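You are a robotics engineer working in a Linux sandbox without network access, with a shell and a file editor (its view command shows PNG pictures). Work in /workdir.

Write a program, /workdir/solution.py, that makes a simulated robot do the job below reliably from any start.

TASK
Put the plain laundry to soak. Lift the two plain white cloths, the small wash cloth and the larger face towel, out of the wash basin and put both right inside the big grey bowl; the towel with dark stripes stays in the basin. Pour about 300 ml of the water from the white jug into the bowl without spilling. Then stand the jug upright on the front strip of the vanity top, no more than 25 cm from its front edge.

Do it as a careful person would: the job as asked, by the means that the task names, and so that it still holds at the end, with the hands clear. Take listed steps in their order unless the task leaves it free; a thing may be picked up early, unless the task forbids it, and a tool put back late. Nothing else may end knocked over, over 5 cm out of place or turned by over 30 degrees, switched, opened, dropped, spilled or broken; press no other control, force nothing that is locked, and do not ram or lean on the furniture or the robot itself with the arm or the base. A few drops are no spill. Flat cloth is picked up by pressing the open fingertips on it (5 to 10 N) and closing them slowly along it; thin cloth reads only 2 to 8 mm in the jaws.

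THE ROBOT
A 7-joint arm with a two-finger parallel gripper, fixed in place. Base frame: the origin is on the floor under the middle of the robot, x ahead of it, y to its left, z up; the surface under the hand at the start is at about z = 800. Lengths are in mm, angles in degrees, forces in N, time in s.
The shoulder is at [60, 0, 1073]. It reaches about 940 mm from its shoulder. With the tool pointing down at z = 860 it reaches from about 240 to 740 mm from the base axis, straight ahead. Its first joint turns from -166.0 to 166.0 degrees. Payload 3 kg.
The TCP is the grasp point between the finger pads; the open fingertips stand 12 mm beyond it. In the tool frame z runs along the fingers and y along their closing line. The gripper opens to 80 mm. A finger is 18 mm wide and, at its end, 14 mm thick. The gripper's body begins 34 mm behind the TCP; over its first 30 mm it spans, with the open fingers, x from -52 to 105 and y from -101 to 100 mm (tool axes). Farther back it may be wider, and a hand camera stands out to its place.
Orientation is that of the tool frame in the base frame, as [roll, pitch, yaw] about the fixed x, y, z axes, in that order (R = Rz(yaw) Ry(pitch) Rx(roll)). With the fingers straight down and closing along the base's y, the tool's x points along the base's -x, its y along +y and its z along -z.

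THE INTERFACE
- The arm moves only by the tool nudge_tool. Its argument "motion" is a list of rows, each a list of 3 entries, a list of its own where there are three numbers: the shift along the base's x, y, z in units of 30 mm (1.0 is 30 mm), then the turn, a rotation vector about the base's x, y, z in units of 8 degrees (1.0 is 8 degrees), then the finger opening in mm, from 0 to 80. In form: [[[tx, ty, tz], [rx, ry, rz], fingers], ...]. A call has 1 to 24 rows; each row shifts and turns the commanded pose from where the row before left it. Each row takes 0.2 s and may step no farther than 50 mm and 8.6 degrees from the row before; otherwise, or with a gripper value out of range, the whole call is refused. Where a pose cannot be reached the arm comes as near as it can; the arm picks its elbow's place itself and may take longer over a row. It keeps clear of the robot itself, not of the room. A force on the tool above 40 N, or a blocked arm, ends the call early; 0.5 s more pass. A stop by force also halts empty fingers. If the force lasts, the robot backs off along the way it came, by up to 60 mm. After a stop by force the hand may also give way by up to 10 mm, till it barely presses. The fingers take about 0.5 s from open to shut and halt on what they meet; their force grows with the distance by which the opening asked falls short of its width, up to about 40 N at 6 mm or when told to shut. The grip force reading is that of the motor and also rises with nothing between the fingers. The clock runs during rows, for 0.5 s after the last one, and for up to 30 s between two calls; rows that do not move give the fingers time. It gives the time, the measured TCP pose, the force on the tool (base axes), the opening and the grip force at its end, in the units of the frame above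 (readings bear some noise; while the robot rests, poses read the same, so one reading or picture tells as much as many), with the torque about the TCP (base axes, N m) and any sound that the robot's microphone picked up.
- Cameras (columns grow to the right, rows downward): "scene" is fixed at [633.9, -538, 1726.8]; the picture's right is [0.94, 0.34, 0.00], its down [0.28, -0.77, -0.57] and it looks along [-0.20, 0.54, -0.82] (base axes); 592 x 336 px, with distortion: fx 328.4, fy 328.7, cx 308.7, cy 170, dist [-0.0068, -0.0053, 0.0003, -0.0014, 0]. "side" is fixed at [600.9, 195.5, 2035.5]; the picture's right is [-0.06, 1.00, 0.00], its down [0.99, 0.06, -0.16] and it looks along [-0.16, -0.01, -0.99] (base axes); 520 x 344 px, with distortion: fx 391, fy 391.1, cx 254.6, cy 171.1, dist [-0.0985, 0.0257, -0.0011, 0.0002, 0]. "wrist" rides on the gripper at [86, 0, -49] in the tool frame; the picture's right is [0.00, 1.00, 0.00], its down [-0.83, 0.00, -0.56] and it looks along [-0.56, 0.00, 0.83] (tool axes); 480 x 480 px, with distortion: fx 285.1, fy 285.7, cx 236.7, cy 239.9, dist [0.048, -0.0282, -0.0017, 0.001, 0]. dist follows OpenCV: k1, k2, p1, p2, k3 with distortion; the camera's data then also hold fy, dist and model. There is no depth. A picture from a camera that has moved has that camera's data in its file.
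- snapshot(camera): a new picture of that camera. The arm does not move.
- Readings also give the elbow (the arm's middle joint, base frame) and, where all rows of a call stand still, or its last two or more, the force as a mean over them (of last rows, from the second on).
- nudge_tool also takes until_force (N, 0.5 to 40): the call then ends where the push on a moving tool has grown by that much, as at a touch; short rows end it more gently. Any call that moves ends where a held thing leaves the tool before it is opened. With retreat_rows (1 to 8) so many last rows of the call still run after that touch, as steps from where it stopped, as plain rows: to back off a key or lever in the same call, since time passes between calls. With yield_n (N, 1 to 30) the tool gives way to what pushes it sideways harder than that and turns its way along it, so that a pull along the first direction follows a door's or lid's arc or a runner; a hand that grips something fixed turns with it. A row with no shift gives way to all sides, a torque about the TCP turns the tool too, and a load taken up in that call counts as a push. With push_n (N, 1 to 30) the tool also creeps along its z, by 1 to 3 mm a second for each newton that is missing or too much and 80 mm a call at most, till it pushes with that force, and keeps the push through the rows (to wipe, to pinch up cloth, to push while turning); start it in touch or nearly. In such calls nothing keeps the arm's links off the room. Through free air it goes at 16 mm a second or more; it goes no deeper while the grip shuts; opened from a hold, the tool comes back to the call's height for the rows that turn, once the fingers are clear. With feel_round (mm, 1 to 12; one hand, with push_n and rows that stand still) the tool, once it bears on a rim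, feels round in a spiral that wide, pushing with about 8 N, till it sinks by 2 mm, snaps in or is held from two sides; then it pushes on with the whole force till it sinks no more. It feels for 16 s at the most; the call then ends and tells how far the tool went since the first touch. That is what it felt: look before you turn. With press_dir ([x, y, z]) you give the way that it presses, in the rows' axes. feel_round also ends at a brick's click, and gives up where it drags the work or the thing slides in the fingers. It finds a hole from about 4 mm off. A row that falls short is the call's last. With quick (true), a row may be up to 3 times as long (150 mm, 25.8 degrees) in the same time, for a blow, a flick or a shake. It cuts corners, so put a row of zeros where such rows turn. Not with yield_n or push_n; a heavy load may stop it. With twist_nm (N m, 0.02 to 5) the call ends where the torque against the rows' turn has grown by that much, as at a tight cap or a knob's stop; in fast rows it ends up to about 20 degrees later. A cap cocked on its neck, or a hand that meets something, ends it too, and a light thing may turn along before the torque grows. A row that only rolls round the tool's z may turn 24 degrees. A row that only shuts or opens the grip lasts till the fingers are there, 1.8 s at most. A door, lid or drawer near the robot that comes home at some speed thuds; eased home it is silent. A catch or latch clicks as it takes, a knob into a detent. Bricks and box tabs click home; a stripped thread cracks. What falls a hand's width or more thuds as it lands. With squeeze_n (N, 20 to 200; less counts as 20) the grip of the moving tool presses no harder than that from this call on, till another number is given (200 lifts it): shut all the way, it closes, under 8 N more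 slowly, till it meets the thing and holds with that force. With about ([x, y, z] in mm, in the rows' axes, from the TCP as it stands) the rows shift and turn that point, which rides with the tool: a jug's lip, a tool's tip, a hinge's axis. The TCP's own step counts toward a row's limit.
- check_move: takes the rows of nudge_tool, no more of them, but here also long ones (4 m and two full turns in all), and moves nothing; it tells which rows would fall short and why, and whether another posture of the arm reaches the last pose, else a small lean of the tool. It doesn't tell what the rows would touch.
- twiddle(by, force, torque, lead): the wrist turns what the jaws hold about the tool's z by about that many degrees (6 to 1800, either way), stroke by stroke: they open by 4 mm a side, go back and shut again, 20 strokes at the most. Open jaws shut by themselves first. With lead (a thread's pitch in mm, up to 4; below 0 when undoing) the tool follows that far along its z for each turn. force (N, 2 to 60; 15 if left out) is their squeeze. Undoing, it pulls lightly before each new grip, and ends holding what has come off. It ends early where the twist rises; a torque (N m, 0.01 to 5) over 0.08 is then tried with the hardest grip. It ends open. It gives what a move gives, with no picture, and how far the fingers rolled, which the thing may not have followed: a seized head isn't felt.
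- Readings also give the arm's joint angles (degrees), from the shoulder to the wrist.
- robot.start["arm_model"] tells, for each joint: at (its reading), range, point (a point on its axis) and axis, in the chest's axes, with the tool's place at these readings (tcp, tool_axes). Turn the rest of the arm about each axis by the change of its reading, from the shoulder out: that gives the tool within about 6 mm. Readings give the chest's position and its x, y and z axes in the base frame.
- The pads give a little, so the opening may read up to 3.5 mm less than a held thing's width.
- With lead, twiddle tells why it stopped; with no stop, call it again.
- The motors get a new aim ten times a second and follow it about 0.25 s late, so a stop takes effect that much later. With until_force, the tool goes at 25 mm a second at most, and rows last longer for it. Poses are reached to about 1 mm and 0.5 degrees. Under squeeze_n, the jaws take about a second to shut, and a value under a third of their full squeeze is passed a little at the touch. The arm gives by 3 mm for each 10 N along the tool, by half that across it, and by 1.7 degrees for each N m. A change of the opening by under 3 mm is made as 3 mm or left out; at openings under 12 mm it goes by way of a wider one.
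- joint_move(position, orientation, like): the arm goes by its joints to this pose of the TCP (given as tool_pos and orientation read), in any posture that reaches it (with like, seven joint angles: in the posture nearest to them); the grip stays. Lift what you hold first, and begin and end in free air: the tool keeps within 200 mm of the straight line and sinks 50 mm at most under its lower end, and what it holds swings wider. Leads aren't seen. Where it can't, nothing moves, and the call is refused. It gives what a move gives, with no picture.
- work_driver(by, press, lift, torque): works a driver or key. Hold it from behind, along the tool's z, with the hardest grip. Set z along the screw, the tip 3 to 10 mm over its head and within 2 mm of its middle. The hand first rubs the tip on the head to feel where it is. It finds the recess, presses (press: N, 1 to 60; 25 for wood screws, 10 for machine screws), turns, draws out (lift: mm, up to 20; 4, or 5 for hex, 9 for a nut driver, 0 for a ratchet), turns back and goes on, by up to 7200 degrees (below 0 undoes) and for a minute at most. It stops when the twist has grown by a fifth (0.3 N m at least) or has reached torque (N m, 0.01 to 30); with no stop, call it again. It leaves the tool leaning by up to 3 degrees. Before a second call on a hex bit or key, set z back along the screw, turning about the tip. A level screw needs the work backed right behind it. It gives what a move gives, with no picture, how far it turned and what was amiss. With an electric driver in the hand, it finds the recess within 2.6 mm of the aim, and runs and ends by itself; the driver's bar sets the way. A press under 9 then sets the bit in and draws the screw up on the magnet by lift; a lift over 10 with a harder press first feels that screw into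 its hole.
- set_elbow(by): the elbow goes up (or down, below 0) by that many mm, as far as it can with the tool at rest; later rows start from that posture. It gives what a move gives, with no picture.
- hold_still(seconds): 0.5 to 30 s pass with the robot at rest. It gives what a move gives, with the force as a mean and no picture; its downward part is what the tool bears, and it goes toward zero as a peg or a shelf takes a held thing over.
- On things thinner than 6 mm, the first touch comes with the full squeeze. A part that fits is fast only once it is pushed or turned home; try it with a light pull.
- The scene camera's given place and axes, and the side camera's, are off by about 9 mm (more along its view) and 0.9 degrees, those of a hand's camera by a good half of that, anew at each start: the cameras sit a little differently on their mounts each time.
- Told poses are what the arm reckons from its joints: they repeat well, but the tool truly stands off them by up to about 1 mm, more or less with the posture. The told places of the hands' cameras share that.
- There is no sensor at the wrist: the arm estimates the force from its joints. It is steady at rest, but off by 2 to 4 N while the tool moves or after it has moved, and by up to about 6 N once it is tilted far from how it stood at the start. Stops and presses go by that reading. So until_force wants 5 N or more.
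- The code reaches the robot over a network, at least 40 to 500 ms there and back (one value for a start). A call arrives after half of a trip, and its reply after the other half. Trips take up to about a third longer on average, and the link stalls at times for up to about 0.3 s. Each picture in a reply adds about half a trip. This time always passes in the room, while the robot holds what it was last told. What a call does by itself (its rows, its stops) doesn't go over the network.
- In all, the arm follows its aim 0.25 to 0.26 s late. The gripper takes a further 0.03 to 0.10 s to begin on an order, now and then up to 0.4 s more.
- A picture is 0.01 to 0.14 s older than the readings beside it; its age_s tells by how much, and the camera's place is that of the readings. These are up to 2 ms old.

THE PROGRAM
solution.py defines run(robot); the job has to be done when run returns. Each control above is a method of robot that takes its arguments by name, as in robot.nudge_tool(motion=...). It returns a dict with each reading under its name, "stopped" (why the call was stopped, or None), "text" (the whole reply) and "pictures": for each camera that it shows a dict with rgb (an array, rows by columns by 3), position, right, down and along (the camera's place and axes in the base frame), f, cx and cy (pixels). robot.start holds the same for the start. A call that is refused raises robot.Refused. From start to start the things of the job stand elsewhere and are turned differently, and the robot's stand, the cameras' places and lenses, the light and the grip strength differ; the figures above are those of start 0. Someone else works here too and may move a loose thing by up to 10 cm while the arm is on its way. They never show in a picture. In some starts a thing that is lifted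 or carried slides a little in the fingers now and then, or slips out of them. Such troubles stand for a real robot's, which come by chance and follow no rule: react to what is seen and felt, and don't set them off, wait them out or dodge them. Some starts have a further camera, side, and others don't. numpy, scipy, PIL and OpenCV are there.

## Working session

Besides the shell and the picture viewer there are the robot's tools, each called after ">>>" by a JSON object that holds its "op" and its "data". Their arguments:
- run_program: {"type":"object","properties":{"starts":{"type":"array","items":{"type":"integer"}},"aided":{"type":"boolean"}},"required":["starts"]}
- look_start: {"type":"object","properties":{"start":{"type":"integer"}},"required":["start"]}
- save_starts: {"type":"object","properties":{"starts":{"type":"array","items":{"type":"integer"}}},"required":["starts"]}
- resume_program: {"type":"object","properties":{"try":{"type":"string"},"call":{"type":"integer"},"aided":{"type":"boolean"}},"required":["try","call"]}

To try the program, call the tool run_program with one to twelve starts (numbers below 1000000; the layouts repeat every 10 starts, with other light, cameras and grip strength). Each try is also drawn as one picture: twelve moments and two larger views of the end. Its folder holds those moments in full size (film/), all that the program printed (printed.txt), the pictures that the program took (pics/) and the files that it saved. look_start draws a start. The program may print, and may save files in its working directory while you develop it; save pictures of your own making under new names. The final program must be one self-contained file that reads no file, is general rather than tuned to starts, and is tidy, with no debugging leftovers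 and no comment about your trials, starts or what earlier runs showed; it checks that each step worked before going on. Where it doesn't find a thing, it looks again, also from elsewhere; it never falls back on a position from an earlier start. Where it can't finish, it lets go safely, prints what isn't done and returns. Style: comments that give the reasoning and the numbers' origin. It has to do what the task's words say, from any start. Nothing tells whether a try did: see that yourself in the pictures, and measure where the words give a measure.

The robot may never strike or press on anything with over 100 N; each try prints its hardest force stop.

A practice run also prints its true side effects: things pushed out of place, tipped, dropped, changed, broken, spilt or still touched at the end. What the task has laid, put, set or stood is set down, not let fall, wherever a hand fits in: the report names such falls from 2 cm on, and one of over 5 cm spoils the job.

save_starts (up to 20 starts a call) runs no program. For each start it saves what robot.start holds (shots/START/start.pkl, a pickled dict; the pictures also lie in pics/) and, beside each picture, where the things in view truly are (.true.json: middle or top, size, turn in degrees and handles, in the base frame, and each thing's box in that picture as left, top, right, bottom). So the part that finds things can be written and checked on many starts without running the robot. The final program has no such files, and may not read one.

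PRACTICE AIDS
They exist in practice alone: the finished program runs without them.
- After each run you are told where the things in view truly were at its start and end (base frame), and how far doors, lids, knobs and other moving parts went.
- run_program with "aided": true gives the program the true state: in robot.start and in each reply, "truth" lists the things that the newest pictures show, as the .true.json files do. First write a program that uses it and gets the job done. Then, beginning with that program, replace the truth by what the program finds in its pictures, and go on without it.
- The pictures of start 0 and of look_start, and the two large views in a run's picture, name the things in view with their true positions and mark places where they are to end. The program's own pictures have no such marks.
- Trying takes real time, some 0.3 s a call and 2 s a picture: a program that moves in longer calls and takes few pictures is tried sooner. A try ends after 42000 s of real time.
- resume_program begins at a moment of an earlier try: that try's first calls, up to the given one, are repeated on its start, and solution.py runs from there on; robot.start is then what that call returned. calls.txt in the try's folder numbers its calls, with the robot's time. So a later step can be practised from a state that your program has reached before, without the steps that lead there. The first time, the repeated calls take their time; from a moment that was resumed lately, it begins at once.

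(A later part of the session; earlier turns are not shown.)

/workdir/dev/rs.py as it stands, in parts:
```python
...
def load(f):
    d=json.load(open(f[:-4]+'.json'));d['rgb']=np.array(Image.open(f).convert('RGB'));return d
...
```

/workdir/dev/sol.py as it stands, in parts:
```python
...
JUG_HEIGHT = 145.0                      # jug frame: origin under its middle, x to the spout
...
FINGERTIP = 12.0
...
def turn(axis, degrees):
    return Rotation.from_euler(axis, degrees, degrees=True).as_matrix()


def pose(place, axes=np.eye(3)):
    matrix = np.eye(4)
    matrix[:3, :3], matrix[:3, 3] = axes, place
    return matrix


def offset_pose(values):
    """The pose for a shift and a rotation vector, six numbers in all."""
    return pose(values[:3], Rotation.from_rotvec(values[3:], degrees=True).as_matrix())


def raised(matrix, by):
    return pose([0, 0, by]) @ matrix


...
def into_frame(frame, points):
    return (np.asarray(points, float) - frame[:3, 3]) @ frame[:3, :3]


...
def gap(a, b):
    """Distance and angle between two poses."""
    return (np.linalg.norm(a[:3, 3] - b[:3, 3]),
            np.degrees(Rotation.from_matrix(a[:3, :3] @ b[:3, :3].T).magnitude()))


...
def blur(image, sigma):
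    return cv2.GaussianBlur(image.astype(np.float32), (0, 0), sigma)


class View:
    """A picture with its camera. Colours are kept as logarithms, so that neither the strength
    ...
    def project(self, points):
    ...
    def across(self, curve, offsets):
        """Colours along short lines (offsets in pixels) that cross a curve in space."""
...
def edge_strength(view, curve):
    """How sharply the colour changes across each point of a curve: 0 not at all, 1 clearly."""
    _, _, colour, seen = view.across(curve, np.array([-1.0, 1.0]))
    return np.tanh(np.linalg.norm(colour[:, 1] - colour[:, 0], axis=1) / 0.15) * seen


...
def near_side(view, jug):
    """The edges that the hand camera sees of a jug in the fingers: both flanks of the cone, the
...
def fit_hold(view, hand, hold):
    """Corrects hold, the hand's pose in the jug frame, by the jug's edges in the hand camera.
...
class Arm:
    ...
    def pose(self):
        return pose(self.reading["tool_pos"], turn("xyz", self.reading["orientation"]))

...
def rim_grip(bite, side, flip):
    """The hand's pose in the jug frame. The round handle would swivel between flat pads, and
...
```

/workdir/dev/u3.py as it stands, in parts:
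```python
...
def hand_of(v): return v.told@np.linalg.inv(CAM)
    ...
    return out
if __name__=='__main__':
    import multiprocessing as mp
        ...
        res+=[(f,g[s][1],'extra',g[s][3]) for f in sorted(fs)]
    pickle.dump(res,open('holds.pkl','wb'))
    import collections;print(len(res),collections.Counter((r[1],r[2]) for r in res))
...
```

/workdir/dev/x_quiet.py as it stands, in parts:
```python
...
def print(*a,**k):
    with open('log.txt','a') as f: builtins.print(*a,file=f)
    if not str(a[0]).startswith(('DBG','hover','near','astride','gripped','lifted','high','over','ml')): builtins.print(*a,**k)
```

View /workdir/view/m.png

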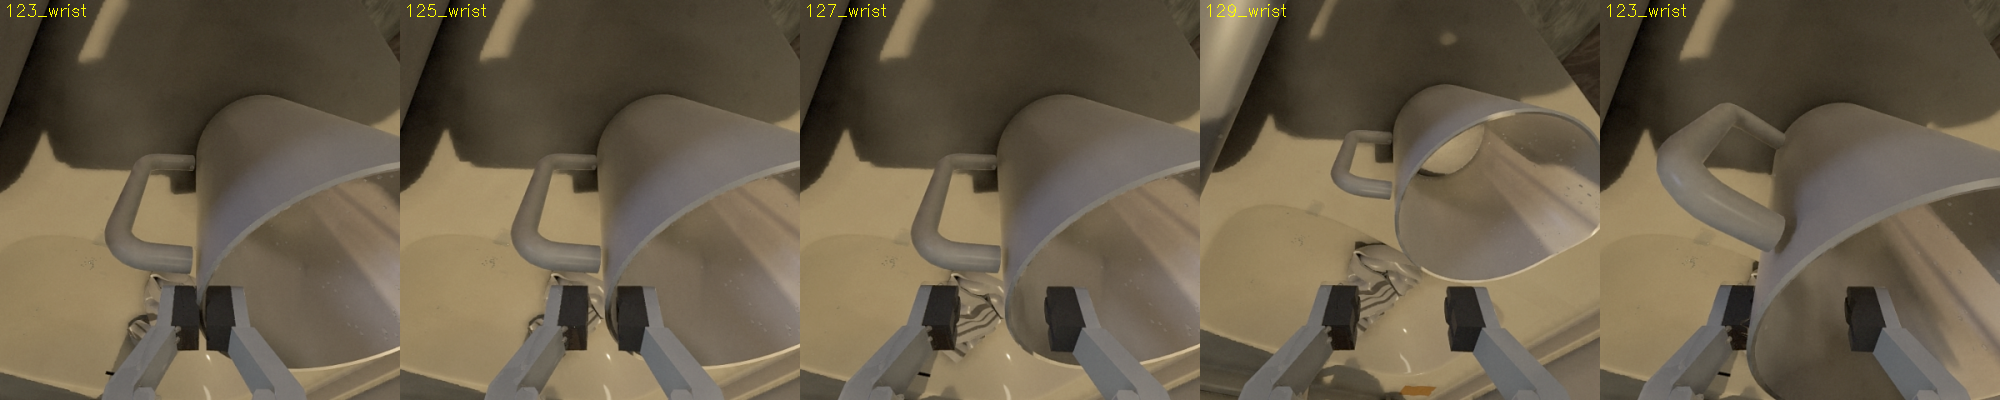

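```bash
cd /workdir/dev && cat > u4.py <<'E'
from u3 import *
H=pickle.load(open('holds.pkl','rb'))
def per(v,h,hold): return np.array([edge_strength(v,c).mean() for c in near_side(v,h@np.linalg.inv(hold))])
def one(r):
    f,g,kind,m=r;v=View(load(f),m);h=hand_of(v);G=rim_grip(*g)
    hold,sh=fit_hold(v,h,G);fits=[((0,0),hold,sh,per(v,h,hold))]
    if sh<0.66 or gap(hold,G)[0]>4:
        for sl,sw in product(range(0,33,8),(-12,0,12,24,36)):
            for sg in (1,):
                hold,sh=fit_hold(v,h,raised(G,sl)@pose([0,0,0],turn('y',sw)));fits.append(((sl,sw),hold,sh,per(v,h,hold)))
    return fits
if __name__=='__main__':
    import multiprocessing as mp
    with mp.Pool() as p: R=p.map(one,H,2)
    pickle.dump(R,open('fits.pkl','wb'))
E
time python u4.py; cat > u5.py <<'E'
from u3 import *
H=pickle.load(open('holds.pkl','rb'));R=pickle.load(open('fits.pkl','rb'))
def six(G,hold): D=np.linalg.inv(G)@hold;return np.r_[D[:3,3],Rotation.from_matrix(D[:3,:3]).as_rotvec(degrees=True)].round().astype(int)
print(sum(len(r)>1 for r in R),'searched')
for (f,g,k,m),fits in zip(H,R):
    if len(fits)==1: continue
    G=rim_grip(*g);b=max(fits,key=lambda x:x[2]);same=[x for x in fits if gap(x[1],b[1])[0]<4 and gap(x[1],b[1])[1]<4];oth=[x for x in fits if not any(x is y for y in same)]
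    o=max(oth,key=lambda x:x[2]) if oth else b
    if gap(b[1],fits[0][1])[0]>3 or b[2]-o[2]<0.1 or b[2]<0.6: print(f[14:26],f[-13:-10],k[:2],'first %.2f best %.2f'%(fits[0][2],b[2]),six(G,b[1]),'n',len(same),'| other %.2f'%o[2],six(G,o[1]),'rim %.2f/%.2f'%(b[3][3],o[3][3]))
E
python u5.py
```

```text
100 searched
018_start100 102 he first 0.55 best 0.73 [  1   1 -11   0   0   2] n 3 | other 0.57 [  1   1 -25  -1   3   4] rim 0.54/0.22
018_start100 111 he first 0.53 best 0.77 [  1   1 -11  -1   0   2] n 3 | other 0.62 [  0   1 -25   0   3   5] rim 0.51/0.22
018_start100 113 he first 0.51 best 0.78 [  0   0 -10  -1   0   1] n 4 | other 0.63 [  1   2 -26   0   3   6] rim 0.58/0.19
018_start102 124 he first 0.63 best 0.63 [ 1  0  0  1  0 -2] n 2 | other 0.62 [ 1 -1 -7  0  1 -3] rim 0.23/0.25
018_start102 126 he first 0.58 best 0.58 [-1 -1  1  0  1 -2] n 2 | other 0.57 [ -7   0 -18   1   7  -4] rim 0.22/0.25
018_start102 134 he first 0.57 best 0.60 [ -8   0 -20   1   8  -4] n 2 | other 0.59 [ -5   0 -12   1   6  -4] rim 0.21/0.23
018_start102 136 he first 0.57 best 0.59 [ -1  -1 -22   1   9  -1] n 1 | other 0.58 [  0  -2 -31  -1   3  -2] rim 0.23/0.20
031_start102 038 he first 0.58 best 0.61 [ -1  -1 -31   0   4   0] n 1 | other 0.60 [ -5   0 -14   1   8  -1] rim 0.26/0.28
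031_start102 041 he first 0.59 best 0.59 [ 0 -1  1  1  0 -1] n 2 | other 0.56 [ 12  -2 -45   3  19  -5] rim 0.14/0.32
031_start102 048 he first 0.58 best 0.58 [ 0  0  0  1  0 -1] n 2 | other 0.58 [ 15  -7 -46   3  18  -8] rim 0.20/0.29
031_start102 051 he first 0.58 best 0.59 [ -5  -2 -11   0   5  -3] n 1 | other 0.58 [ 0 -1  1  1  0  0] rim 0.33/0.15
031_start102 054 he first 0.58 best 0.58 [ 0  0  0  0  0 -1] n 2 | other 0.58 [ -3   0 -14   1   7   0] rim 0.21/0.32
031_start103 052 he first 0.61 best 0.70 [ 2 -1 -5  0  0 -1] n 1 | other 0.61 [  0  -1 -16   0   3  -3] rim 0.16/0.30
031_start103 055 he first 0.61 best 0.81 [ 1  0 -7  1  0 -2] n 1 | other 0.71 [ -1  -1 -22   0   5  -8] rim 0.45/0.26
031_start71/ 056 he first 0.54 best 0.82 [-7  1 -7 -1  0 -7] n 2 | other 0.72 [ -5   2 -18   0   1  -4] rim 0.50/0.27
031_start77/ 040 he first 0.65 best 0.70 [ 0 -1 -4  0  1 -2] n 3 | other 0.64 [ -6  -1 -14   1   8  -2] rim 0.19/0.30
031_start77/ 042 he first 0.65 best 0.69 [ 0 -1 -7  0  1 -1] n 1 | other 0.65 [ 1 -1 -1  0  0 -1] rim 0.22/0.21
031_start77/ 049 he first 0.66 best 0.66 [ 0 -1 -1  0  0 -1] n 3 | other 0.57 [  0  -3 -20  -1   2  -1] rim 0.25/0.20
031_start77/ 051 he first 0.65 best 0.71 [ 0 -1 -5  0  1 -2] n 1 | other 0.65 [ 0 -1 -1  1  0 -1] rim 0.22/0.29
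032_start100 040 he first 0.52 best 0.82 [  0  -1 -28  -9   0  -1] n 2 | other 0.56 [  0  -1 -15 -10  -2  -4] rim 0.71/0.21
032_start100 065 he first 0.51 best 0.75 [ 6  0 -9 -2  0  8] n 2 | other 0.61 [  7   1 -23  -2   2  11] rim 0.53/0.22
032_start100 072 he first 0.61 best 0.84 [  8   0 -11  -1   2  10] n 3 | other 0.61 [ 3  1 -6  0 -2 -3] rim 0.65/0.38
032_start100 075 he first 0.48 best 0.75 [  8   0 -10  -2   2  10] n 2 | other 0.58 [  8   1 -24  -1   3  10] rim 0.53/0.25
032_start100 077 he first 0.53 best 0.76 [  9   0 -11  -1   2  10] n 3 | other 0.59 [  9   3 -27   0   5  14] rim 0.50/0.31
032_start102 040 he first 0.59 best 0.64 [  2   0 -15   1   5   0] n 2 | other 0.59 [ -4   0 -14   1   7  -2] rim 0.29/0.24
032_start102 043 he first 0.60 best 0.60 [ 0 -2 -6  0  1 -2] n 1 | other 0.60 [ 0  0  0  1  0 -1] rim 0.14/0.18
032_start102 051 he first 0.64 best 0.64 [ 0  0 -1  0  0 -1] n 2 | other 0.59 [  0  -2 -15  -1   1  -1] rim 0.28/0.23
032_start102 053 he first 0.60 best 0.60 [ 0  0 -1  1  0 -1] n 2 | other 0.58 [ 0 -2 -6  0  1 -2] rim 0.22/0.17
032_start102 056 he first 0.57 best 0.62 [ -3   0 -14   1   6   0] n 1 | other 0.61 [ -4   0 -20   2  10   0] rim 0.29/0.28
032_start77/ 040 he first 0.64 best 0.64 [-1  0  0  1  0 -1] n 2 | other 0.64 [ -8   0 -16   1  10  -3] rim 0.33/0.31
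032_start77/ 042 he first 0.65 best 0.67 [ 0 -1 -8  0  1 -2] n 1 | other 0.65 [ 0 -1  0  1  0 -1] rim 0.20/0.25
032_start77/ 050 he first 0.58 best 0.60 [ -8  -1 -25   1  12  -2] n 1 | other 0.58 [ 0  0  0  0  0 -1] rim 0.25/0.38
032_start77/ 052 he first 0.59 best 0.66 [ 1 -1 -7  0  0 -2] n 1 | other 0.62 [  0  -3 -15  -1   1  -2] rim 0.26/0.24
032_start77/ 055 he first 0.64 best 0.64 [ 0 -1 -6  0  1 -2] n 1 | other 0.64 [ 0  0  0  1  0 -1] rim 0.21/0.31
033_start102 039 he first 0.55 best 0.64 [  0  -2 -32   0   4  -2] n 1 | other 0.59 [  1  -1 -24   1   9   0] rim 0.25/0.26
033_start102 042 he first 0.55 best 0.58 [ -5   0 -13   1   5  -4] n 1 | other 0.58 [-6  0 -7  1  6 -4] rim 0.23/0.27
033_start102 051 he first 0.61 best 0.62 [  0  -1 -24   0   2  -1] n 1 | other 0.61 [ 0  0  0  1  0 -1] rim 0.25/0.27
033_start102 053 he first 0.55 best 0.62 [  1  -2 -13   0   1  -2] n 1 | other 0.57 [-4 -1 -8  1  5 -5] rim 0.20/0.21
033_start102 056 he first 0.58 best 0.60 [ -2   0 -16   1   7  -2] n 1 | other 0.59 [  2  -1 -24   1   8  -1] rim 0.29/0.26
033_start23/ 039 he first 0.59 best 0.90 [  0   1 -26   9   0   0] n 2 | other 0.71 [  3  -1 -21   8  -2   0] rim 0.64/0.36
033_start23/ 071 he first 0.67 best 0.82 [ 6 -1 -9  0  1 -8] n 3 | other 0.67 [ 4  1 -4  1  1 -5] rim 0.68/0.44
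033_start23/ 077 he first 0.68 best 0.86 [  7  -1 -10   1   1  -8] n 1 | other 0.72 [  5 -10 -58   3  34   3] rim 0.66/0.53
033_start77/ 040 he first 0.50 best 0.66 [  0   0 -21   1   0  -2] n 2 | other 0.59 [  2   1 -29   1  -1   0] rim 0.58/0.47
033_start77/ 064 he first 0.65 best 0.68 [ 3 -1 -4  0 -1 -1] n 3 | other 0.67 [ -6  -1 -11   1   6  -3] rim 0.26/0.25
033_start77/ 066 he first 0.61 best 0.71 [ 2  0 -7  1 -1 -2] n 1 | other 0.61 [ 1 -1  2  1  0 -3] rim 0.42/0.16
033_start77/ 075 he first 0.51 best 0.67 [ 1  0 -7  1  0 -2] n 1 | other 0.62 [  1  -3 -13  -1   1  -3] rim 0.48/0.22
033_start77/ 078 he first 0.58 best 0.69 [ 2 -1 -6  1 -1 -2] n 1 | other 0.62 [  1  -2 -19   0   1  -3] rim 0.40/0.26
033_start77/ 080 he first 0.67 best 0.70 [ 1  0 -7  1 -1 -2] n 1 | other 0.67 [ 5 -1 -6  1 -3 -1] rim 0.41/0.23
034_start102 030 he first 0.65 best 0.65 [ 1  0  0  1  0 -1] n 2 | other 0.60 [ 0 -1 -7  0  2 -2] rim 0.23/0.24
034_start77/ 026 as first 0.64 best 0.69 [-1  1 -1  1  1  0] n 3 | other 0.65 [ -2   2 -13   1   2   1] rim 0.46/0.24
034_start77/ 029 he first 0.65 best 0.67 [ 1  1 -3 -1  0  0] n 3 | other 0.63 [ -2   2 -20   0   2   1] rim 0.50/0.23
035_start116 096 he first 0.58 best 0.69 [ -1  -2 -33  -1   4   0] n 1 | other 0.66 [ -3  -1 -24   1   9  -3] rim 0.34/0.36
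035_start116 109 he first 0.64 best 0.64 [ 0 -1 -1  0  0  0] n 2 | other 0.62 [ -4  -2 -10   0   4  -2] rim 0.31/0.23
035_start116 111 he first 0.65 best 0.67 [ -2  -1 -27   1   8  -5] n 1 | other 0.67 [ -4  -1 -23   1   9  -1] rim 0.37/0.36
035_start117 038 as first 0.71 best 0.71 [-3  0  2  0  0  1] n 2 | other 0.67 [ 1  1 -4  1 -3 -1] rim 0.61/0.35
036_start120 127 he first 0.55 best 0.75 [ 2  1 -6 -1  0  3] n 1 | other 0.58 [  3   3 -20   0   2   7] rim 0.50/0.16
036_start120 136 he first 0.54 best 0.75 [ 2  1 -6 -1  0  4] n 1 | other 0.56 [  5   2 -22   0  -3   0] rim 0.48/0.26
036_start120 138 he first 0.52 best 0.74 [ 2  0 -5 -1  0  2] n 2 | other 0.60 [  2   2 -19   0   3   5] rim 0.39/0.16
036_start122 142 he first 0.64 best 0.67 [ -3   0 -14   1   6   0] n 1 | other 0.67 [ 3 -1 -5  0 -1  0] rim 0.32/0.32
036_start122 145 he first 0.74 best 0.75 [ 2  0 -6  0  0 -1] n 3 | other 0.66 [  1  -1 -18   0   2  -1] rim 0.38/0.22
036_start122 156 he first 0.69 best 0.69 [ 5  0 -6  0 -2  0] n 3 | other 0.61 [ -6  -1 -21   1   9  -1] rim 0.33/0.27
036_start126 094 he first 0.61 best 0.63 [ -1  -1 -18   0   1   3] n 2 | other 0.62 [ -2  -2 -30  -1   3   2] rim 0.22/0.26
036_start129 139 he first 0.66 best 0.66 [ 0  0 -7  1  1 -1] n 1 | other 0.66 [ 0  0 -2  0  0  0] rim 0.16/0.20
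043_start130 116 he first 0.51 best 0.73 [  4  -1 -19  -2  22   6] n 4 | other 0.65 [ 2  1  2  4 37  0] rim 0.86/0.89
043_start130 119 he first 0.25 best 0.79 [  4   0 -22  -2  22   6] n 5 | other 0.67 [ 2  0 -1  4 37  2] rim 0.87/0.92
043_start131 103 he first 0.56 best 0.77 [ 0  0 -7 -1  0  1] n 1 | other 0.70 [ -1   1 -20   0   2   1] rim 0.52/0.29
043_start131 114 he first 0.59 best 0.77 [ 0  0 -7 -1  0  1] n 1 | other 0.69 [ -2   1 -19   0   1   0] rim 0.51/0.27
043_start137 034 as first 0.64 best 0.64 [-3  1 -1  0  1  0] n 3 | other 0.62 [ -3   1 -13   1   3   1] rim 0.33/0.28
043_start137 038 he first 0.63 best 0.68 [ -2   2 -13   0   2  -1] n 1 | other 0.63 [-1  1 -1 -1  0 -1] rim 0.27/0.28
043_start137 039 he first 0.63 best 0.68 [ -2   2 -13   0   2  -1] n 1 | other 0.63 [-1  1 -1 -1  0 -1] rim 0.25/0.28
043_start137 042 he first 0.59 best 0.66 [  1   2 -17   0   2   2] n 1 | other 0.64 [  3   2 -21   0   1   4] rim 0.25/0.28
043_start137 127 he first 0.60 best 0.60 [-1  0  0  1  1  0] n 2 | other 0.58 [  4  -1 -35   1   7  -9] rim 0.24/0.28
043_start137 130 he first 0.61 best 0.66 [ -1  -3 -12  -1   2  -2] n 1 | other 0.63 [-1 -1 -6  0  2 -1] rim 0.29/0.18
043_start137 139 he first 0.61 best 0.63 [-1 -2 -5  0  1 -1] n 1 | other 0.61 [-1  0  0  1  0  0] rim 0.16/0.21
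043_start137 141 he first 0.61 best 0.61 [-1  0  0  1  1  0] n 2 | other 0.59 [  5  -2 -27   0   5  -9] rim 0.27/0.21
045_start130 117 ex first 0.38 best 0.89 [  4  -1 -19  -1  22   7] n 3 | other 0.65 [ 1  1  4  4 36  0] rim 0.88/0.93
045_start130 120 ex first 0.41 best 0.87 [  5   0 -22   0  22   6] n 3 | other 0.65 [  8  -1 -27   1  14  10] rim 0.93/0.87
048_start131 117 ex first 0.53 best 0.66 [  1   1 -22  -1   1   5] n 1 | other 0.62 [ -5   1 -14  -1   1  -1] rim 0.54/0.42
048_start131 119 ex first 0.51 best 0.85 [  7   0 -26  -3   0  10] n 2 | other 0.58 [  4  -3 -35  -1  34  -9] rim 0.63/0.68
049_start131 123 ex first 0.57 best 0.89 [  7   0 -26  -2   0  10] n 1 | other 0.74 [  5  -2 -21  -3   1   9] rim 0.65/0.37
049_start131 125 ex first 0.56 best 0.88 [  7  -3 -26  -3   0  10] n 1 | other 0.73 [  5  -5 -22  -4   1   8] rim 0.64/0.37
049_start131 127 ex first 0.54 best 0.86 [  7  -3 -26  -3   0  10] n 2 | other 0.64 [  8  -3 -13  -3  -3   6] rim 0.61/0.22
049_start131 129 ex first 0.40 best 0.69 [  6 -10 -49 -14  34  32] n 1 | other 0.67 [ 11  -8 -97 -15  35  35] rim 0.77/0.68
050_start131 123 ex first 0.44 best 0.57 [  4  10   1  15  43 -19] n 2 | other 0.50 [ -7   6 -22  -5   2 -10] rim 0.99/0.34
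real	5m9.999s
user	10m3.785s
sys	0m0.503s
```

```bash
cd /workdir/dev && cat > u6.py <<'E'
from u3 import *
H=pickle.load(open('holds.pkl','rb'));R=pickle.load(open('fits.pkl','rb'))
def six(G,hold): D=np.linalg.inv(G)@hold;return np.r_[D[:3,3],Rotation.from_matrix(D[:3,:3]).as_rotvec(degrees=True)].round().astype(int)
def on_edge(view,curve,reach=10,tol=2.0,sig=4):
    offsets=np.arange(-reach-1,reach+1.01,0.5)
    _,_,colour,seen=view.across(ndimage.zoom(curve,(4,1),order=1),offsets)
    colour=ndimage.gaussian_filter1d(colour,sig,axis=0)
    step=np.linalg.norm(colour[:,4:]-colour[:,:-4],axis=-1)
    off=offsets[2:-2][step.argmax(1)]
    return (np.exp(-(off/tol)**2/2)*seen).sum()/max(seen.sum(),len(seen)/2), np.median(off[seen]) if seen.any() else np.nan
def score(v,h,hold,**k): return np.array([on_edge(v,c,**k) for c in near_side(v,h@np.linalg.inv(hold))])
if __name__=='__main__':
    easy=[];offs=[]
    for (f,g,k,m),fits in zip(H,R):
        v=View(load(f),m);h=hand_of(v);G=rim_grip(*g)
        if len(fits)==1: s=score(v,h,fits[0][1]);easy.append(s[:,0]);offs.append((g,s[:,1]));continue
        sc=[score(v,h,x[1])[:,0].mean() for x in fits];i=int(np.argmax(sc));b=fits[i]
        oth=[j for j,x in enumerate(fits) if gap(x[1],b[1])[0]>5 or gap(x[1],b[1])[1]>5];o=max(oth,key=lambda j:sc[j])
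        if sc[i]-sc[o]<0.17 or sc[i]<0.65 or gap(b[1],G)[0]>11: print(f[14:26],f[-13:-10],k[:2],'first %.2f best %.2f'%(sc[0],sc[i]),six(G,b[1]),'| other %.2f'%sc[o],six(G,fits[o][1]))
    easy=np.array(easy);print('easy',np.percentile(easy.mean(1),[0,2,10,50,90]),easy.mean(0))
    for g in {o[0] for o in offs}: print(g,np.nanmedian([o[1] for o in offs if o[0]==g],0))
E
time python u6.py
```

```text
018_start102 124 he first 0.69 best 0.69 [ 1  0  0  1  0 -2] | other 0.58 [-5  0 -7  1  5 -4]
018_start102 126 he first 0.53 best 0.53 [-1 -1  1  0  1 -2] | other 0.50 [ 0 -1 -7  0  2 -3]
018_start102 134 he first 0.51 best 0.53 [ 1 -1 -7  0  1 -3] | other 0.51 [-1 -1  1  0  1 -1]
018_start102 136 he first 0.63 best 0.63 [ 1 -1  0  1  0 -1] | other 0.58 [ 2 -1 -7  0  1 -2]
018_start107 135 he first 0.76 best 0.76 [ 7 -1 -6  1  0 -9] | other 0.61 [  7  -3 -20   1   4 -13]
031_start102 038 he first 0.59 best 0.59 [ -1  -1 -31   0   4   0] | other 0.59 [ 1  0  0  1  0 -1]
031_start102 041 he first 0.61 best 0.61 [ 0 -1  1  1  0 -1] | other 0.48 [ 1 -2 -6  0  1 -3]
031_start102 048 he first 0.62 best 0.62 [ 0  0  0  1  0 -1] | other 0.51 [ 1 -2 -7 -1  1 -2]
031_start102 051 he first 0.57 best 0.57 [ 0 -1  1  1  0  0] | other 0.49 [  5   0 -43   3  25  -4]
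031_start102 054 he first 0.61 best 0.61 [ 0  0  0  0  0 -1] | other 0.57 [ 1 -1 -7  0  1 -2]
031_start103 052 he first 0.57 best 0.75 [ 2 -1 -5  0  0 -1] | other 0.59 [  1  -2 -18   0   3  -6]
031_start71/ 056 he first 0.53 best 0.84 [-7  1 -7 -1  0 -7] | other 0.68 [ -5   2 -18   0   1  -4]
031_start77/ 040 he first 0.72 best 0.72 [ 0 -1 -1  1  0 -1] | other 0.59 [ -6  -1 -14   1   8  -2]
031_start77/ 042 he first 0.67 best 0.67 [ 1 -1 -1  0  0 -1] | other 0.66 [ 0 -1 -7  0  1 -1]
031_start77/ 051 he first 0.69 best 0.69 [ 0 -1 -1  1  0 -1] | other 0.54 [  1  -5 -13  -2   1  -3]
032_start100 040 he first 0.58 best 0.84 [  0  -1 -28  -9   0  -1] | other 0.58 [  8  -1  -9 -10  -4   3]
032_start100 072 he first 0.41 best 0.77 [  8   0 -11  -1   2  10] | other 0.52 [ -1  -2 -14  -2   2  -1]
032_start100 075 he first 0.36 best 0.80 [  8   0 -10  -2   2  10] | other 0.48 [ -5   0 -10  -1   3  -3]
032_start100 077 he first 0.55 best 0.82 [  9   0 -11  -1   2  10] | other 0.63 [  9   3 -27   0   5  14]
032_start102 040 he first 0.65 best 0.65 [ 1  0 -1  1  0 -1] | other 0.63 [ 0  0 -7  1  2 -1]
032_start102 043 he first 0.60 best 0.60 [ 0  0  0  1  0 -1] | other 0.55 [ 0 -2 -6  0  1 -2]
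032_start102 051 he first 0.63 best 0.63 [ 0  0 -1  0  0 -1] | other 0.52 [ 0 -1 -6  0  1 -2]
032_start102 053 he first 0.63 best 0.63 [ 0  0 -1  1  0 -1] | other 0.55 [ 0 -2 -6  0  1 -2]
032_start102 056 he first 0.62 best 0.62 [ 1 -1 -7  1  1 -1] | other 0.62 [ 1  0 -1  1  0 -1]
032_start77/ 040 he first 0.73 best 0.73 [-1  0  0  1  0 -1] | other 0.57 [ 1 -2 -8  0  1 -2]
032_start77/ 042 he first 0.66 best 0.66 [ 0 -1  0  1  0 -1] | other 0.61 [ 0 -1 -8  0  1 -2]
032_start77/ 050 he first 0.69 best 0.69 [ 0  0  0  0  0 -1] | other 0.57 [-7 -1 -6  0  5 -3]
032_start77/ 052 he first 0.68 best 0.68 [ 0 -1 -1  1  0 -1] | other 0.57 [ 1 -1 -7  0  0 -2]
032_start77/ 055 he first 0.73 best 0.73 [ 0  0  0  1  0 -1] | other 0.67 [ 0 -1 -6  0  1 -2]
033_start102 039 he first 0.63 best 0.63 [ 1  0  0  1  0 -2] | other 0.58 [  0  -2 -32   0   4  -2]
033_start102 042 he first 0.59 best 0.59 [ 0 -1  0  1  0 -2] | other 0.55 [ 1 -1 -7  0  1 -3]
033_start102 051 he first 0.55 best 0.55 [ 0  0  0  1  0 -1] | other 0.48 [ 1 -2 -6  0  1 -3]
033_start102 053 he first 0.59 best 0.59 [ 0 -1  0  1  0 -1] | other 0.56 [ 0 -1 -7  1  2 -4]
033_start102 056 he first 0.61 best 0.61 [ 2  0 -1  1  0 -2] | other 0.55 [ 3 -1 -7  0  0 -3]
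033_start23/ 039 he first 0.43 best 0.76 [  0   1 -26   9   0   0] | other 0.61 [  3  -1 -21   8  -2   0]
033_start23/ 074 he first 0.80 best 0.82 [ 7 -1 -9  1  1 -8] | other 0.58 [  7  -3 -25   0   4 -12]
033_start23/ 077 he first 0.53 best 0.80 [  7  -1 -10   1   1  -8] | other 0.54 [ 7 -2 -6  4  8 -2]
033_start77/ 040 he first 0.51 best 0.65 [  0   0 -21   1   0  -2] | other 0.51 [ 2  0 -3  1 -2 -3]
033_start77/ 064 he first 0.70 best 0.70 [ 0 -1 -2  1  0 -1] | other 0.60 [ -6  -1 -11   1   6  -3]
033_start77/ 075 he first 0.44 best 0.70 [ 1  0 -7  1  0 -2] | other 0.60 [  1  -3 -13  -1   1  -3]
033_start77/ 078 he first 0.50 best 0.61 [ 2 -1 -6  1 -1 -2] | other 0.57 [  1  -2 -19   0   1  -3]
033_start77/ 080 he first 0.65 best 0.73 [ 1  0 -7  1 -1 -2] | other 0.56 [ -5   0 -21   1   8  -2]
034_start102 030 he first 0.69 best 0.69 [ 1  0  0  1  0 -1] | other 0.57 [-5  0 -7  1  5 -3]
034_start77/ 026 as first 0.60 best 0.60 [-1  1 -1  1  0  0] | other 0.59 [ -2   2 -13   1   2   1]
034_start77/ 029 he first 0.61 best 0.61 [-1  1 -1 -1  0  0] | other 0.49 [ -6   1 -20  -1   9   1]
035_start116 096 he first 0.61 best 0.61 [ 0 -1 -1  0  1  0] | other 0.52 [ 1 -2 -7  0  1  0]
035_start116 109 he first 0.67 best 0.67 [ 0 -1 -1  0  0  0] | other 0.55 [ 0 -2 -7  0  1  0]
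035_start116 111 he first 0.60 best 0.60 [ 0 -1 -1  0  1  0] | other 0.52 [ 3 -2 -5 -1 -1  0]
035_start117 038 as first 0.53 best 0.53 [-3  0  2  0  0  1] | other 0.50 [ 1  1 -4  1 -3 -1]
036_start122 142 he first 0.71 best 0.71 [0 0 0 0 0 0] | other 0.64 [ 3 -1 -5  0 -1  0]
036_start122 145 he first 0.65 best 0.65 [ 2  0 -6  0  0 -1] | other 0.53 [  0  -2 -34  -1   3  -1]
036_start122 154 he first 0.69 best 0.69 [ 1  0 -6  1  0 -1] | other 0.54 [-5  0 -5  1  5 -4]
036_start122 156 he first 0.69 best 0.72 [ 1  0 -7  1  1 -1] | other 0.55 [ -6  -1 -21   1   9  -1]
036_start126 094 he first 0.63 best 0.63 [-2  0  0  1  1  2] | other 0.58 [-2 -1 -6  0  1  1]
036_start129 139 he first 0.74 best 0.75 [ 0  0 -7  1  1 -1] | other 0.74 [ 0  0 -2  0  0  0]
043_start130 116 he first 0.31 best 0.68 [  5   0 -21  -2  22   6] | other 0.50 [ 2  1  2  4 37  0]
043_start130 119 he first 0.23 best 0.68 [  5   0 -22  -2  22   6] | other 0.49 [ 12   5 -31   5  -3   6]
043_start131 103 he first 0.55 best 0.78 [ 0  0 -7 -1  0  1] | other 0.62 [ -1   1 -20   0   2   1]
043_start137 034 as first 0.52 best 0.52 [-2  1  0  0  0  0] | other 0.46 [  1   1 -21   0   6  -2]
043_start137 038 he first 0.60 best 0.60 [-1  1 -1 -1  0 -1] | other 0.55 [ -2   2 -13   0   2  -1]
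043_start137 039 he first 0.59 best 0.59 [-1  1 -1 -1  0 -1] | other 0.55 [ -2   2 -13   0   2  -1]
043_start137 042 he first 0.51 best 0.54 [-1  1 -6 -1  0 -3] | other 0.43 [  3   2 -21   0   1   4]
043_start137 127 he first 0.69 best 0.69 [-1  0  0  1  1  0] | other 0.56 [-2 -1 -6  0  2 -1]
043_start137 130 he first 0.68 best 0.68 [-1  0  0  1  0  0] | other 0.63 [-1 -1 -6  0  2 -1]
043_start137 139 he first 0.66 best 0.66 [-1  0  0  1  0  0] | other 0.62 [-1 -2 -5  0  1 -1]
043_start137 141 he first 0.70 best 0.70 [-1  0  0  1  1  0] | other 0.58 [-1 -1 -6  0  1  0]
045_start130 117 ex first 0.23 best 0.82 [  5   0 -21  -1  22   6] | other 0.51 [  7  -1 -27   1  15  10]
045_start130 120 ex first 0.24 best 0.82 [  5   0 -22   0  22   6] | other 0.51 [  8  -1 -27   1  14  10]
048_start131 117 ex first 0.36 best 0.56 [ 11   1 -15  -1  -4   7] | other 0.49 [ -4  -1 -25  -2   1  -1]
048_start131 119 ex first 0.50 best 0.81 [  7   0 -26  -3   0  10] | other 0.55 [ 10   0 -14  -3  -4   5]
049_start131 123 ex first 0.43 best 0.84 [  7   0 -26  -2   0  10] | other 0.62 [  5  -2 -21  -3   1   9]
049_start131 125 ex first 0.51 best 0.85 [  7  -3 -26  -3   0  10] | other 0.58 [ 11  -2 -15  -2  -4   7]
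049_start131 127 ex first 0.45 best 0.85 [  8  -3 -26  -2   0  10] | other 0.61 [ -4  -3 -26  -2   1  -1]
049_start131 129 ex first 0.31 best 0.51 [  6 -10 -49 -14  34  32] | other 0.45 [  8  -1 -27  -3  -4   8]
050_start131 123 ex first 0.39 best 0.50 [  4  10   1  15  43 -19] | other 0.43 [ -5  -1  -7 -11   2  -5]
easy [0.58 0.65 0.7  0.81 0.86] [0.86 0.82 0.9  0.69 0.85 0.73 0.73 0.73 0.81 0.81]
(24, -1, -1) [ 1.    0.    0.   -0.25 -0.5   0.    0.    0.75 -1.    0.5 ]
(24, 1, -1) [ 1.   0.   0.5  0.  -0.5  1.5  0.5  1.5  0.   1. ]
(24, 1, 1) [ 0.5  -1.    0.5   0.    0.    0.5  -0.5  -0.25 -0.5   0.5 ]
real	0m15.988s
user	0m15.400s
sys	0m0.298s
```

```bash
cd /workdir/dev && cat ed.py && cat > u7.py <<'E'
from u6 import *
def likely_holds(view,hand,hold,c=0.008,sg=3.0,n=3):
    dy,dx=np.gradient(blur(view.log,1.0)-blur(view.log,3.0),axis=(0,1))
    slope=dx+1j*dy
    field=(slope**2).sum(-1)/((abs(slope)**2).sum(-1)+c**2)
    field=blur(np.dstack([field.real,field.imag]),sg)
    shifts=np.array([[pose([0,0,down],turn('z',around)) for down in np.arange(-4,JUG_HEIGHT+FINGERTIP-hold[2,3],2)] for around in range(-18,19,3)])
    swivels=np.array([offset_pose([0,0,0,0,a,0]) for a in range(-45,46,3)])
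    holds=shifts[:,:,None]@hold@swivels
    jugs=hand@np.linalg.inv(holds.reshape(-1,4,4));jug=hand@np.linalg.inv(hold)
    scores=0
    for curve in near_side(view,jug):
        pixels=view.project(into_frame(jug,curve)@jugs[:,:3,:3].swapaxes(1,2)+jugs[:,None,:3,3])
        t=np.gradient(pixels@[1,1j],axis=1)
        found=cv2.remap(field,pixels.astype(np.float32),None,cv2.INTER_LINEAR)@[1,-1j]
        scores=scores-(found*(t/(abs(t)+1e-9))**2).real.mean(1)
    scores=scores.reshape(holds.shape[:3])
    peaks=scores==ndimage.maximum_filter(scores,3)
    return holds[peaks][np.argsort(-scores[peaks])[:n]]
def one(a):
    (f,g,k,m),fits=a
    v=View(load(f),m);h=hand_of(v);G=rim_grip(*g)
    sc=[score(v,h,x[1])[:,0].mean() for x in fits];ref=fits[int(np.argmax(sc))][1]
    t=time.process_time();c=likely_holds(v,h,G,n=4);t=time.process_time()-t
    new=[fits[0][1]]+[fit_hold(v,h,x)[0] for x in c];ns=[score(v,h,x)[:,0].mean() for x in new]
    return f,G,ref,max(sc),c,new,ns,t
if __name__=='__main__':
    import multiprocessing as mp
    with mp.Pool() as p: res=p.map(one,[a for i,a in enumerate(zip(H,R)) if len(a[1])>1 or i%4==0],2)
    pickle.dump(res,open('u7.pkl','wb'));print(len(res),np.mean([r[-1] for r in res]))
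    for f,G,ref,s,c,new,ns,t in res:
        i=int(np.argmax([n-0.003*gap(x,G)[0] for n,x in zip(ns,new)]))
        if max(gap(new[i],ref))>3 or gap(ref,G)[0]>15: print(f[14:26],f[-13:-10],'ref %.2f'%s,six(G,ref),'new',i,'%.2f'%ns[i],six(G,new[i]),'coarse',six(G,c[0]),np.round(ns,2))
E
time python u7.py
```

```text
def sub(f,a,b,n=1):
    f='/workdir/src/'+f
    s=open(f).read(); assert s.count(a)>=1,(f,a); open(f,'w').write(s.replace(a,b,n))
163 0.11386113638650355
018_start102 134 ref 0.53 [ 1 -1 -7  0  1 -3] new 2 0.58 [ 1 -1  0  1  0 -2] coarse [ 3  0 -2  0  0 -3] [0.51 0.56 0.58 0.37 0.41]
031_start102 038 ref 0.59 [ -1  -1 -31   0   4   0] new 0 0.59 [ 1  0  0  1  0 -1] coarse [0 0 0 0 0 0] [0.59 0.59 0.54 0.4  0.54]
032_start100 040 ref 0.84 [  0  -1 -28  -9   0  -1] new 0 0.58 [  8  -1  -9 -10  -4   3] coarse [ -3   1 -16   1  42  -3] [0.58 0.37 0.49 0.3  0.27]
032_start102 056 ref 0.62 [ 1 -1 -7  1  1 -1] new 0 0.62 [ 1  0 -1  1  0 -1] coarse [0 0 0 0 0 0] [0.62 0.62 0.37 0.47 0.45]
033_start23/ 039 ref 0.76 [  0   1 -26   9   0   0] new 4 0.60 [ 12  -1 -29  -2  41  -3] coarse [  0  -1 -20   0  45   0] [0.43 0.32 0.28 0.39 0.6 ]
033_start77/ 040 ref 0.65 [  0   0 -21   1   0  -2] new 1 0.64 [  1  -1 -20   1   0  -3] coarse [  3  -1 -22   0   0  -3] [0.51 0.64 0.48 0.45 0.44]
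036_start129 139 ref 0.75 [ 0  0 -7  1  1 -1] new 0 0.74 [ 0  0 -2  0  0  0] coarse [ 0  0 -2  0  0  0] [0.74 0.74 0.6  0.6  0.48]
043_start130 116 ref 0.68 [  5   0 -21  -2  22   6] new 2 0.68 [  5   0 -21  -2  22   6] coarse [  6   2 -24  -1  21   6] [0.31 0.68 0.68 0.43 0.29]
043_start130 119 ref 0.68 [  5   0 -22  -2  22   6] new 2 0.68 [  6   1 -24  -1  21   6] coarse [  6   2 -26  -1  21   6] [0.23 0.67 0.68 0.66 0.44]
045_start130 117 ref 0.82 [  5   0 -21  -1  22   6] new 3 0.83 [  4  -1 -20  -1  22   7] coarse [  6   2 -26  -1  21   6] [0.23 0.82 0.82 0.83 0.45]
045_start130 120 ref 0.82 [  5   0 -22   0  22   6] new 2 0.82 [  5  -1 -21  -1  22   6] coarse [  6   2 -26  -1  21   6] [0.24 0.81 0.82 0.43 0.5 ]
048_start131 117 ref 0.56 [ 11   1 -15  -1  -4   7] new 1 0.77 [  7   0 -26  -1   0  10] coarse [  9   2 -28   0  -1   9] [0.36 0.77 0.48 0.38 0.53]
048_start131 119 ref 0.81 [  7   0 -26  -3   0  10] new 2 0.82 [  8   0 -26  -3   0  10] coarse [ 12   3 -30   0  -1  12] [0.5  0.82 0.82 0.31 0.52]
049_start131 123 ref 0.84 [  7   0 -26  -2   0  10] new 1 0.84 [  7   0 -26  -2   0  10] coarse [ 12   3 -32   0  -1  12] [0.43 0.84 0.39 0.33 0.36]
049_start131 125 ref 0.85 [  7  -3 -26  -3   0  10] new 1 0.85 [  8  -3 -26  -3   0  10] coarse [ 12   3 -32   0  -1  12] [0.51 0.85 0.51 0.38 0.38]
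049_start131 127 ref 0.85 [  8  -3 -26  -2   0  10] new 3 0.85 [  8  -3 -26  -3   0  10] coarse [ 12   3 -32   0  -1  12] [0.45 0.85 0.85 0.85 0.34]
049_start131 129 ref 0.51 [  6 -10 -49 -14  34  32] new 2 0.41 [ 14   1 -33  -2  -5  10] coarse [  0   2 -34   0  45   0] [0.31 0.26 0.41 0.3  0.3 ]
050_start131 123 ref 0.50 [  4  10   1  15  43 -19] new 1 0.52 [ 11  12 -19  11  46 -16] coarse [ 3  0 -2 -1 45  3] [0.39 0.52 0.27 0.37 0.34]
real	1m23.629s
user	2m39.592s
sys	0m1.670s
```

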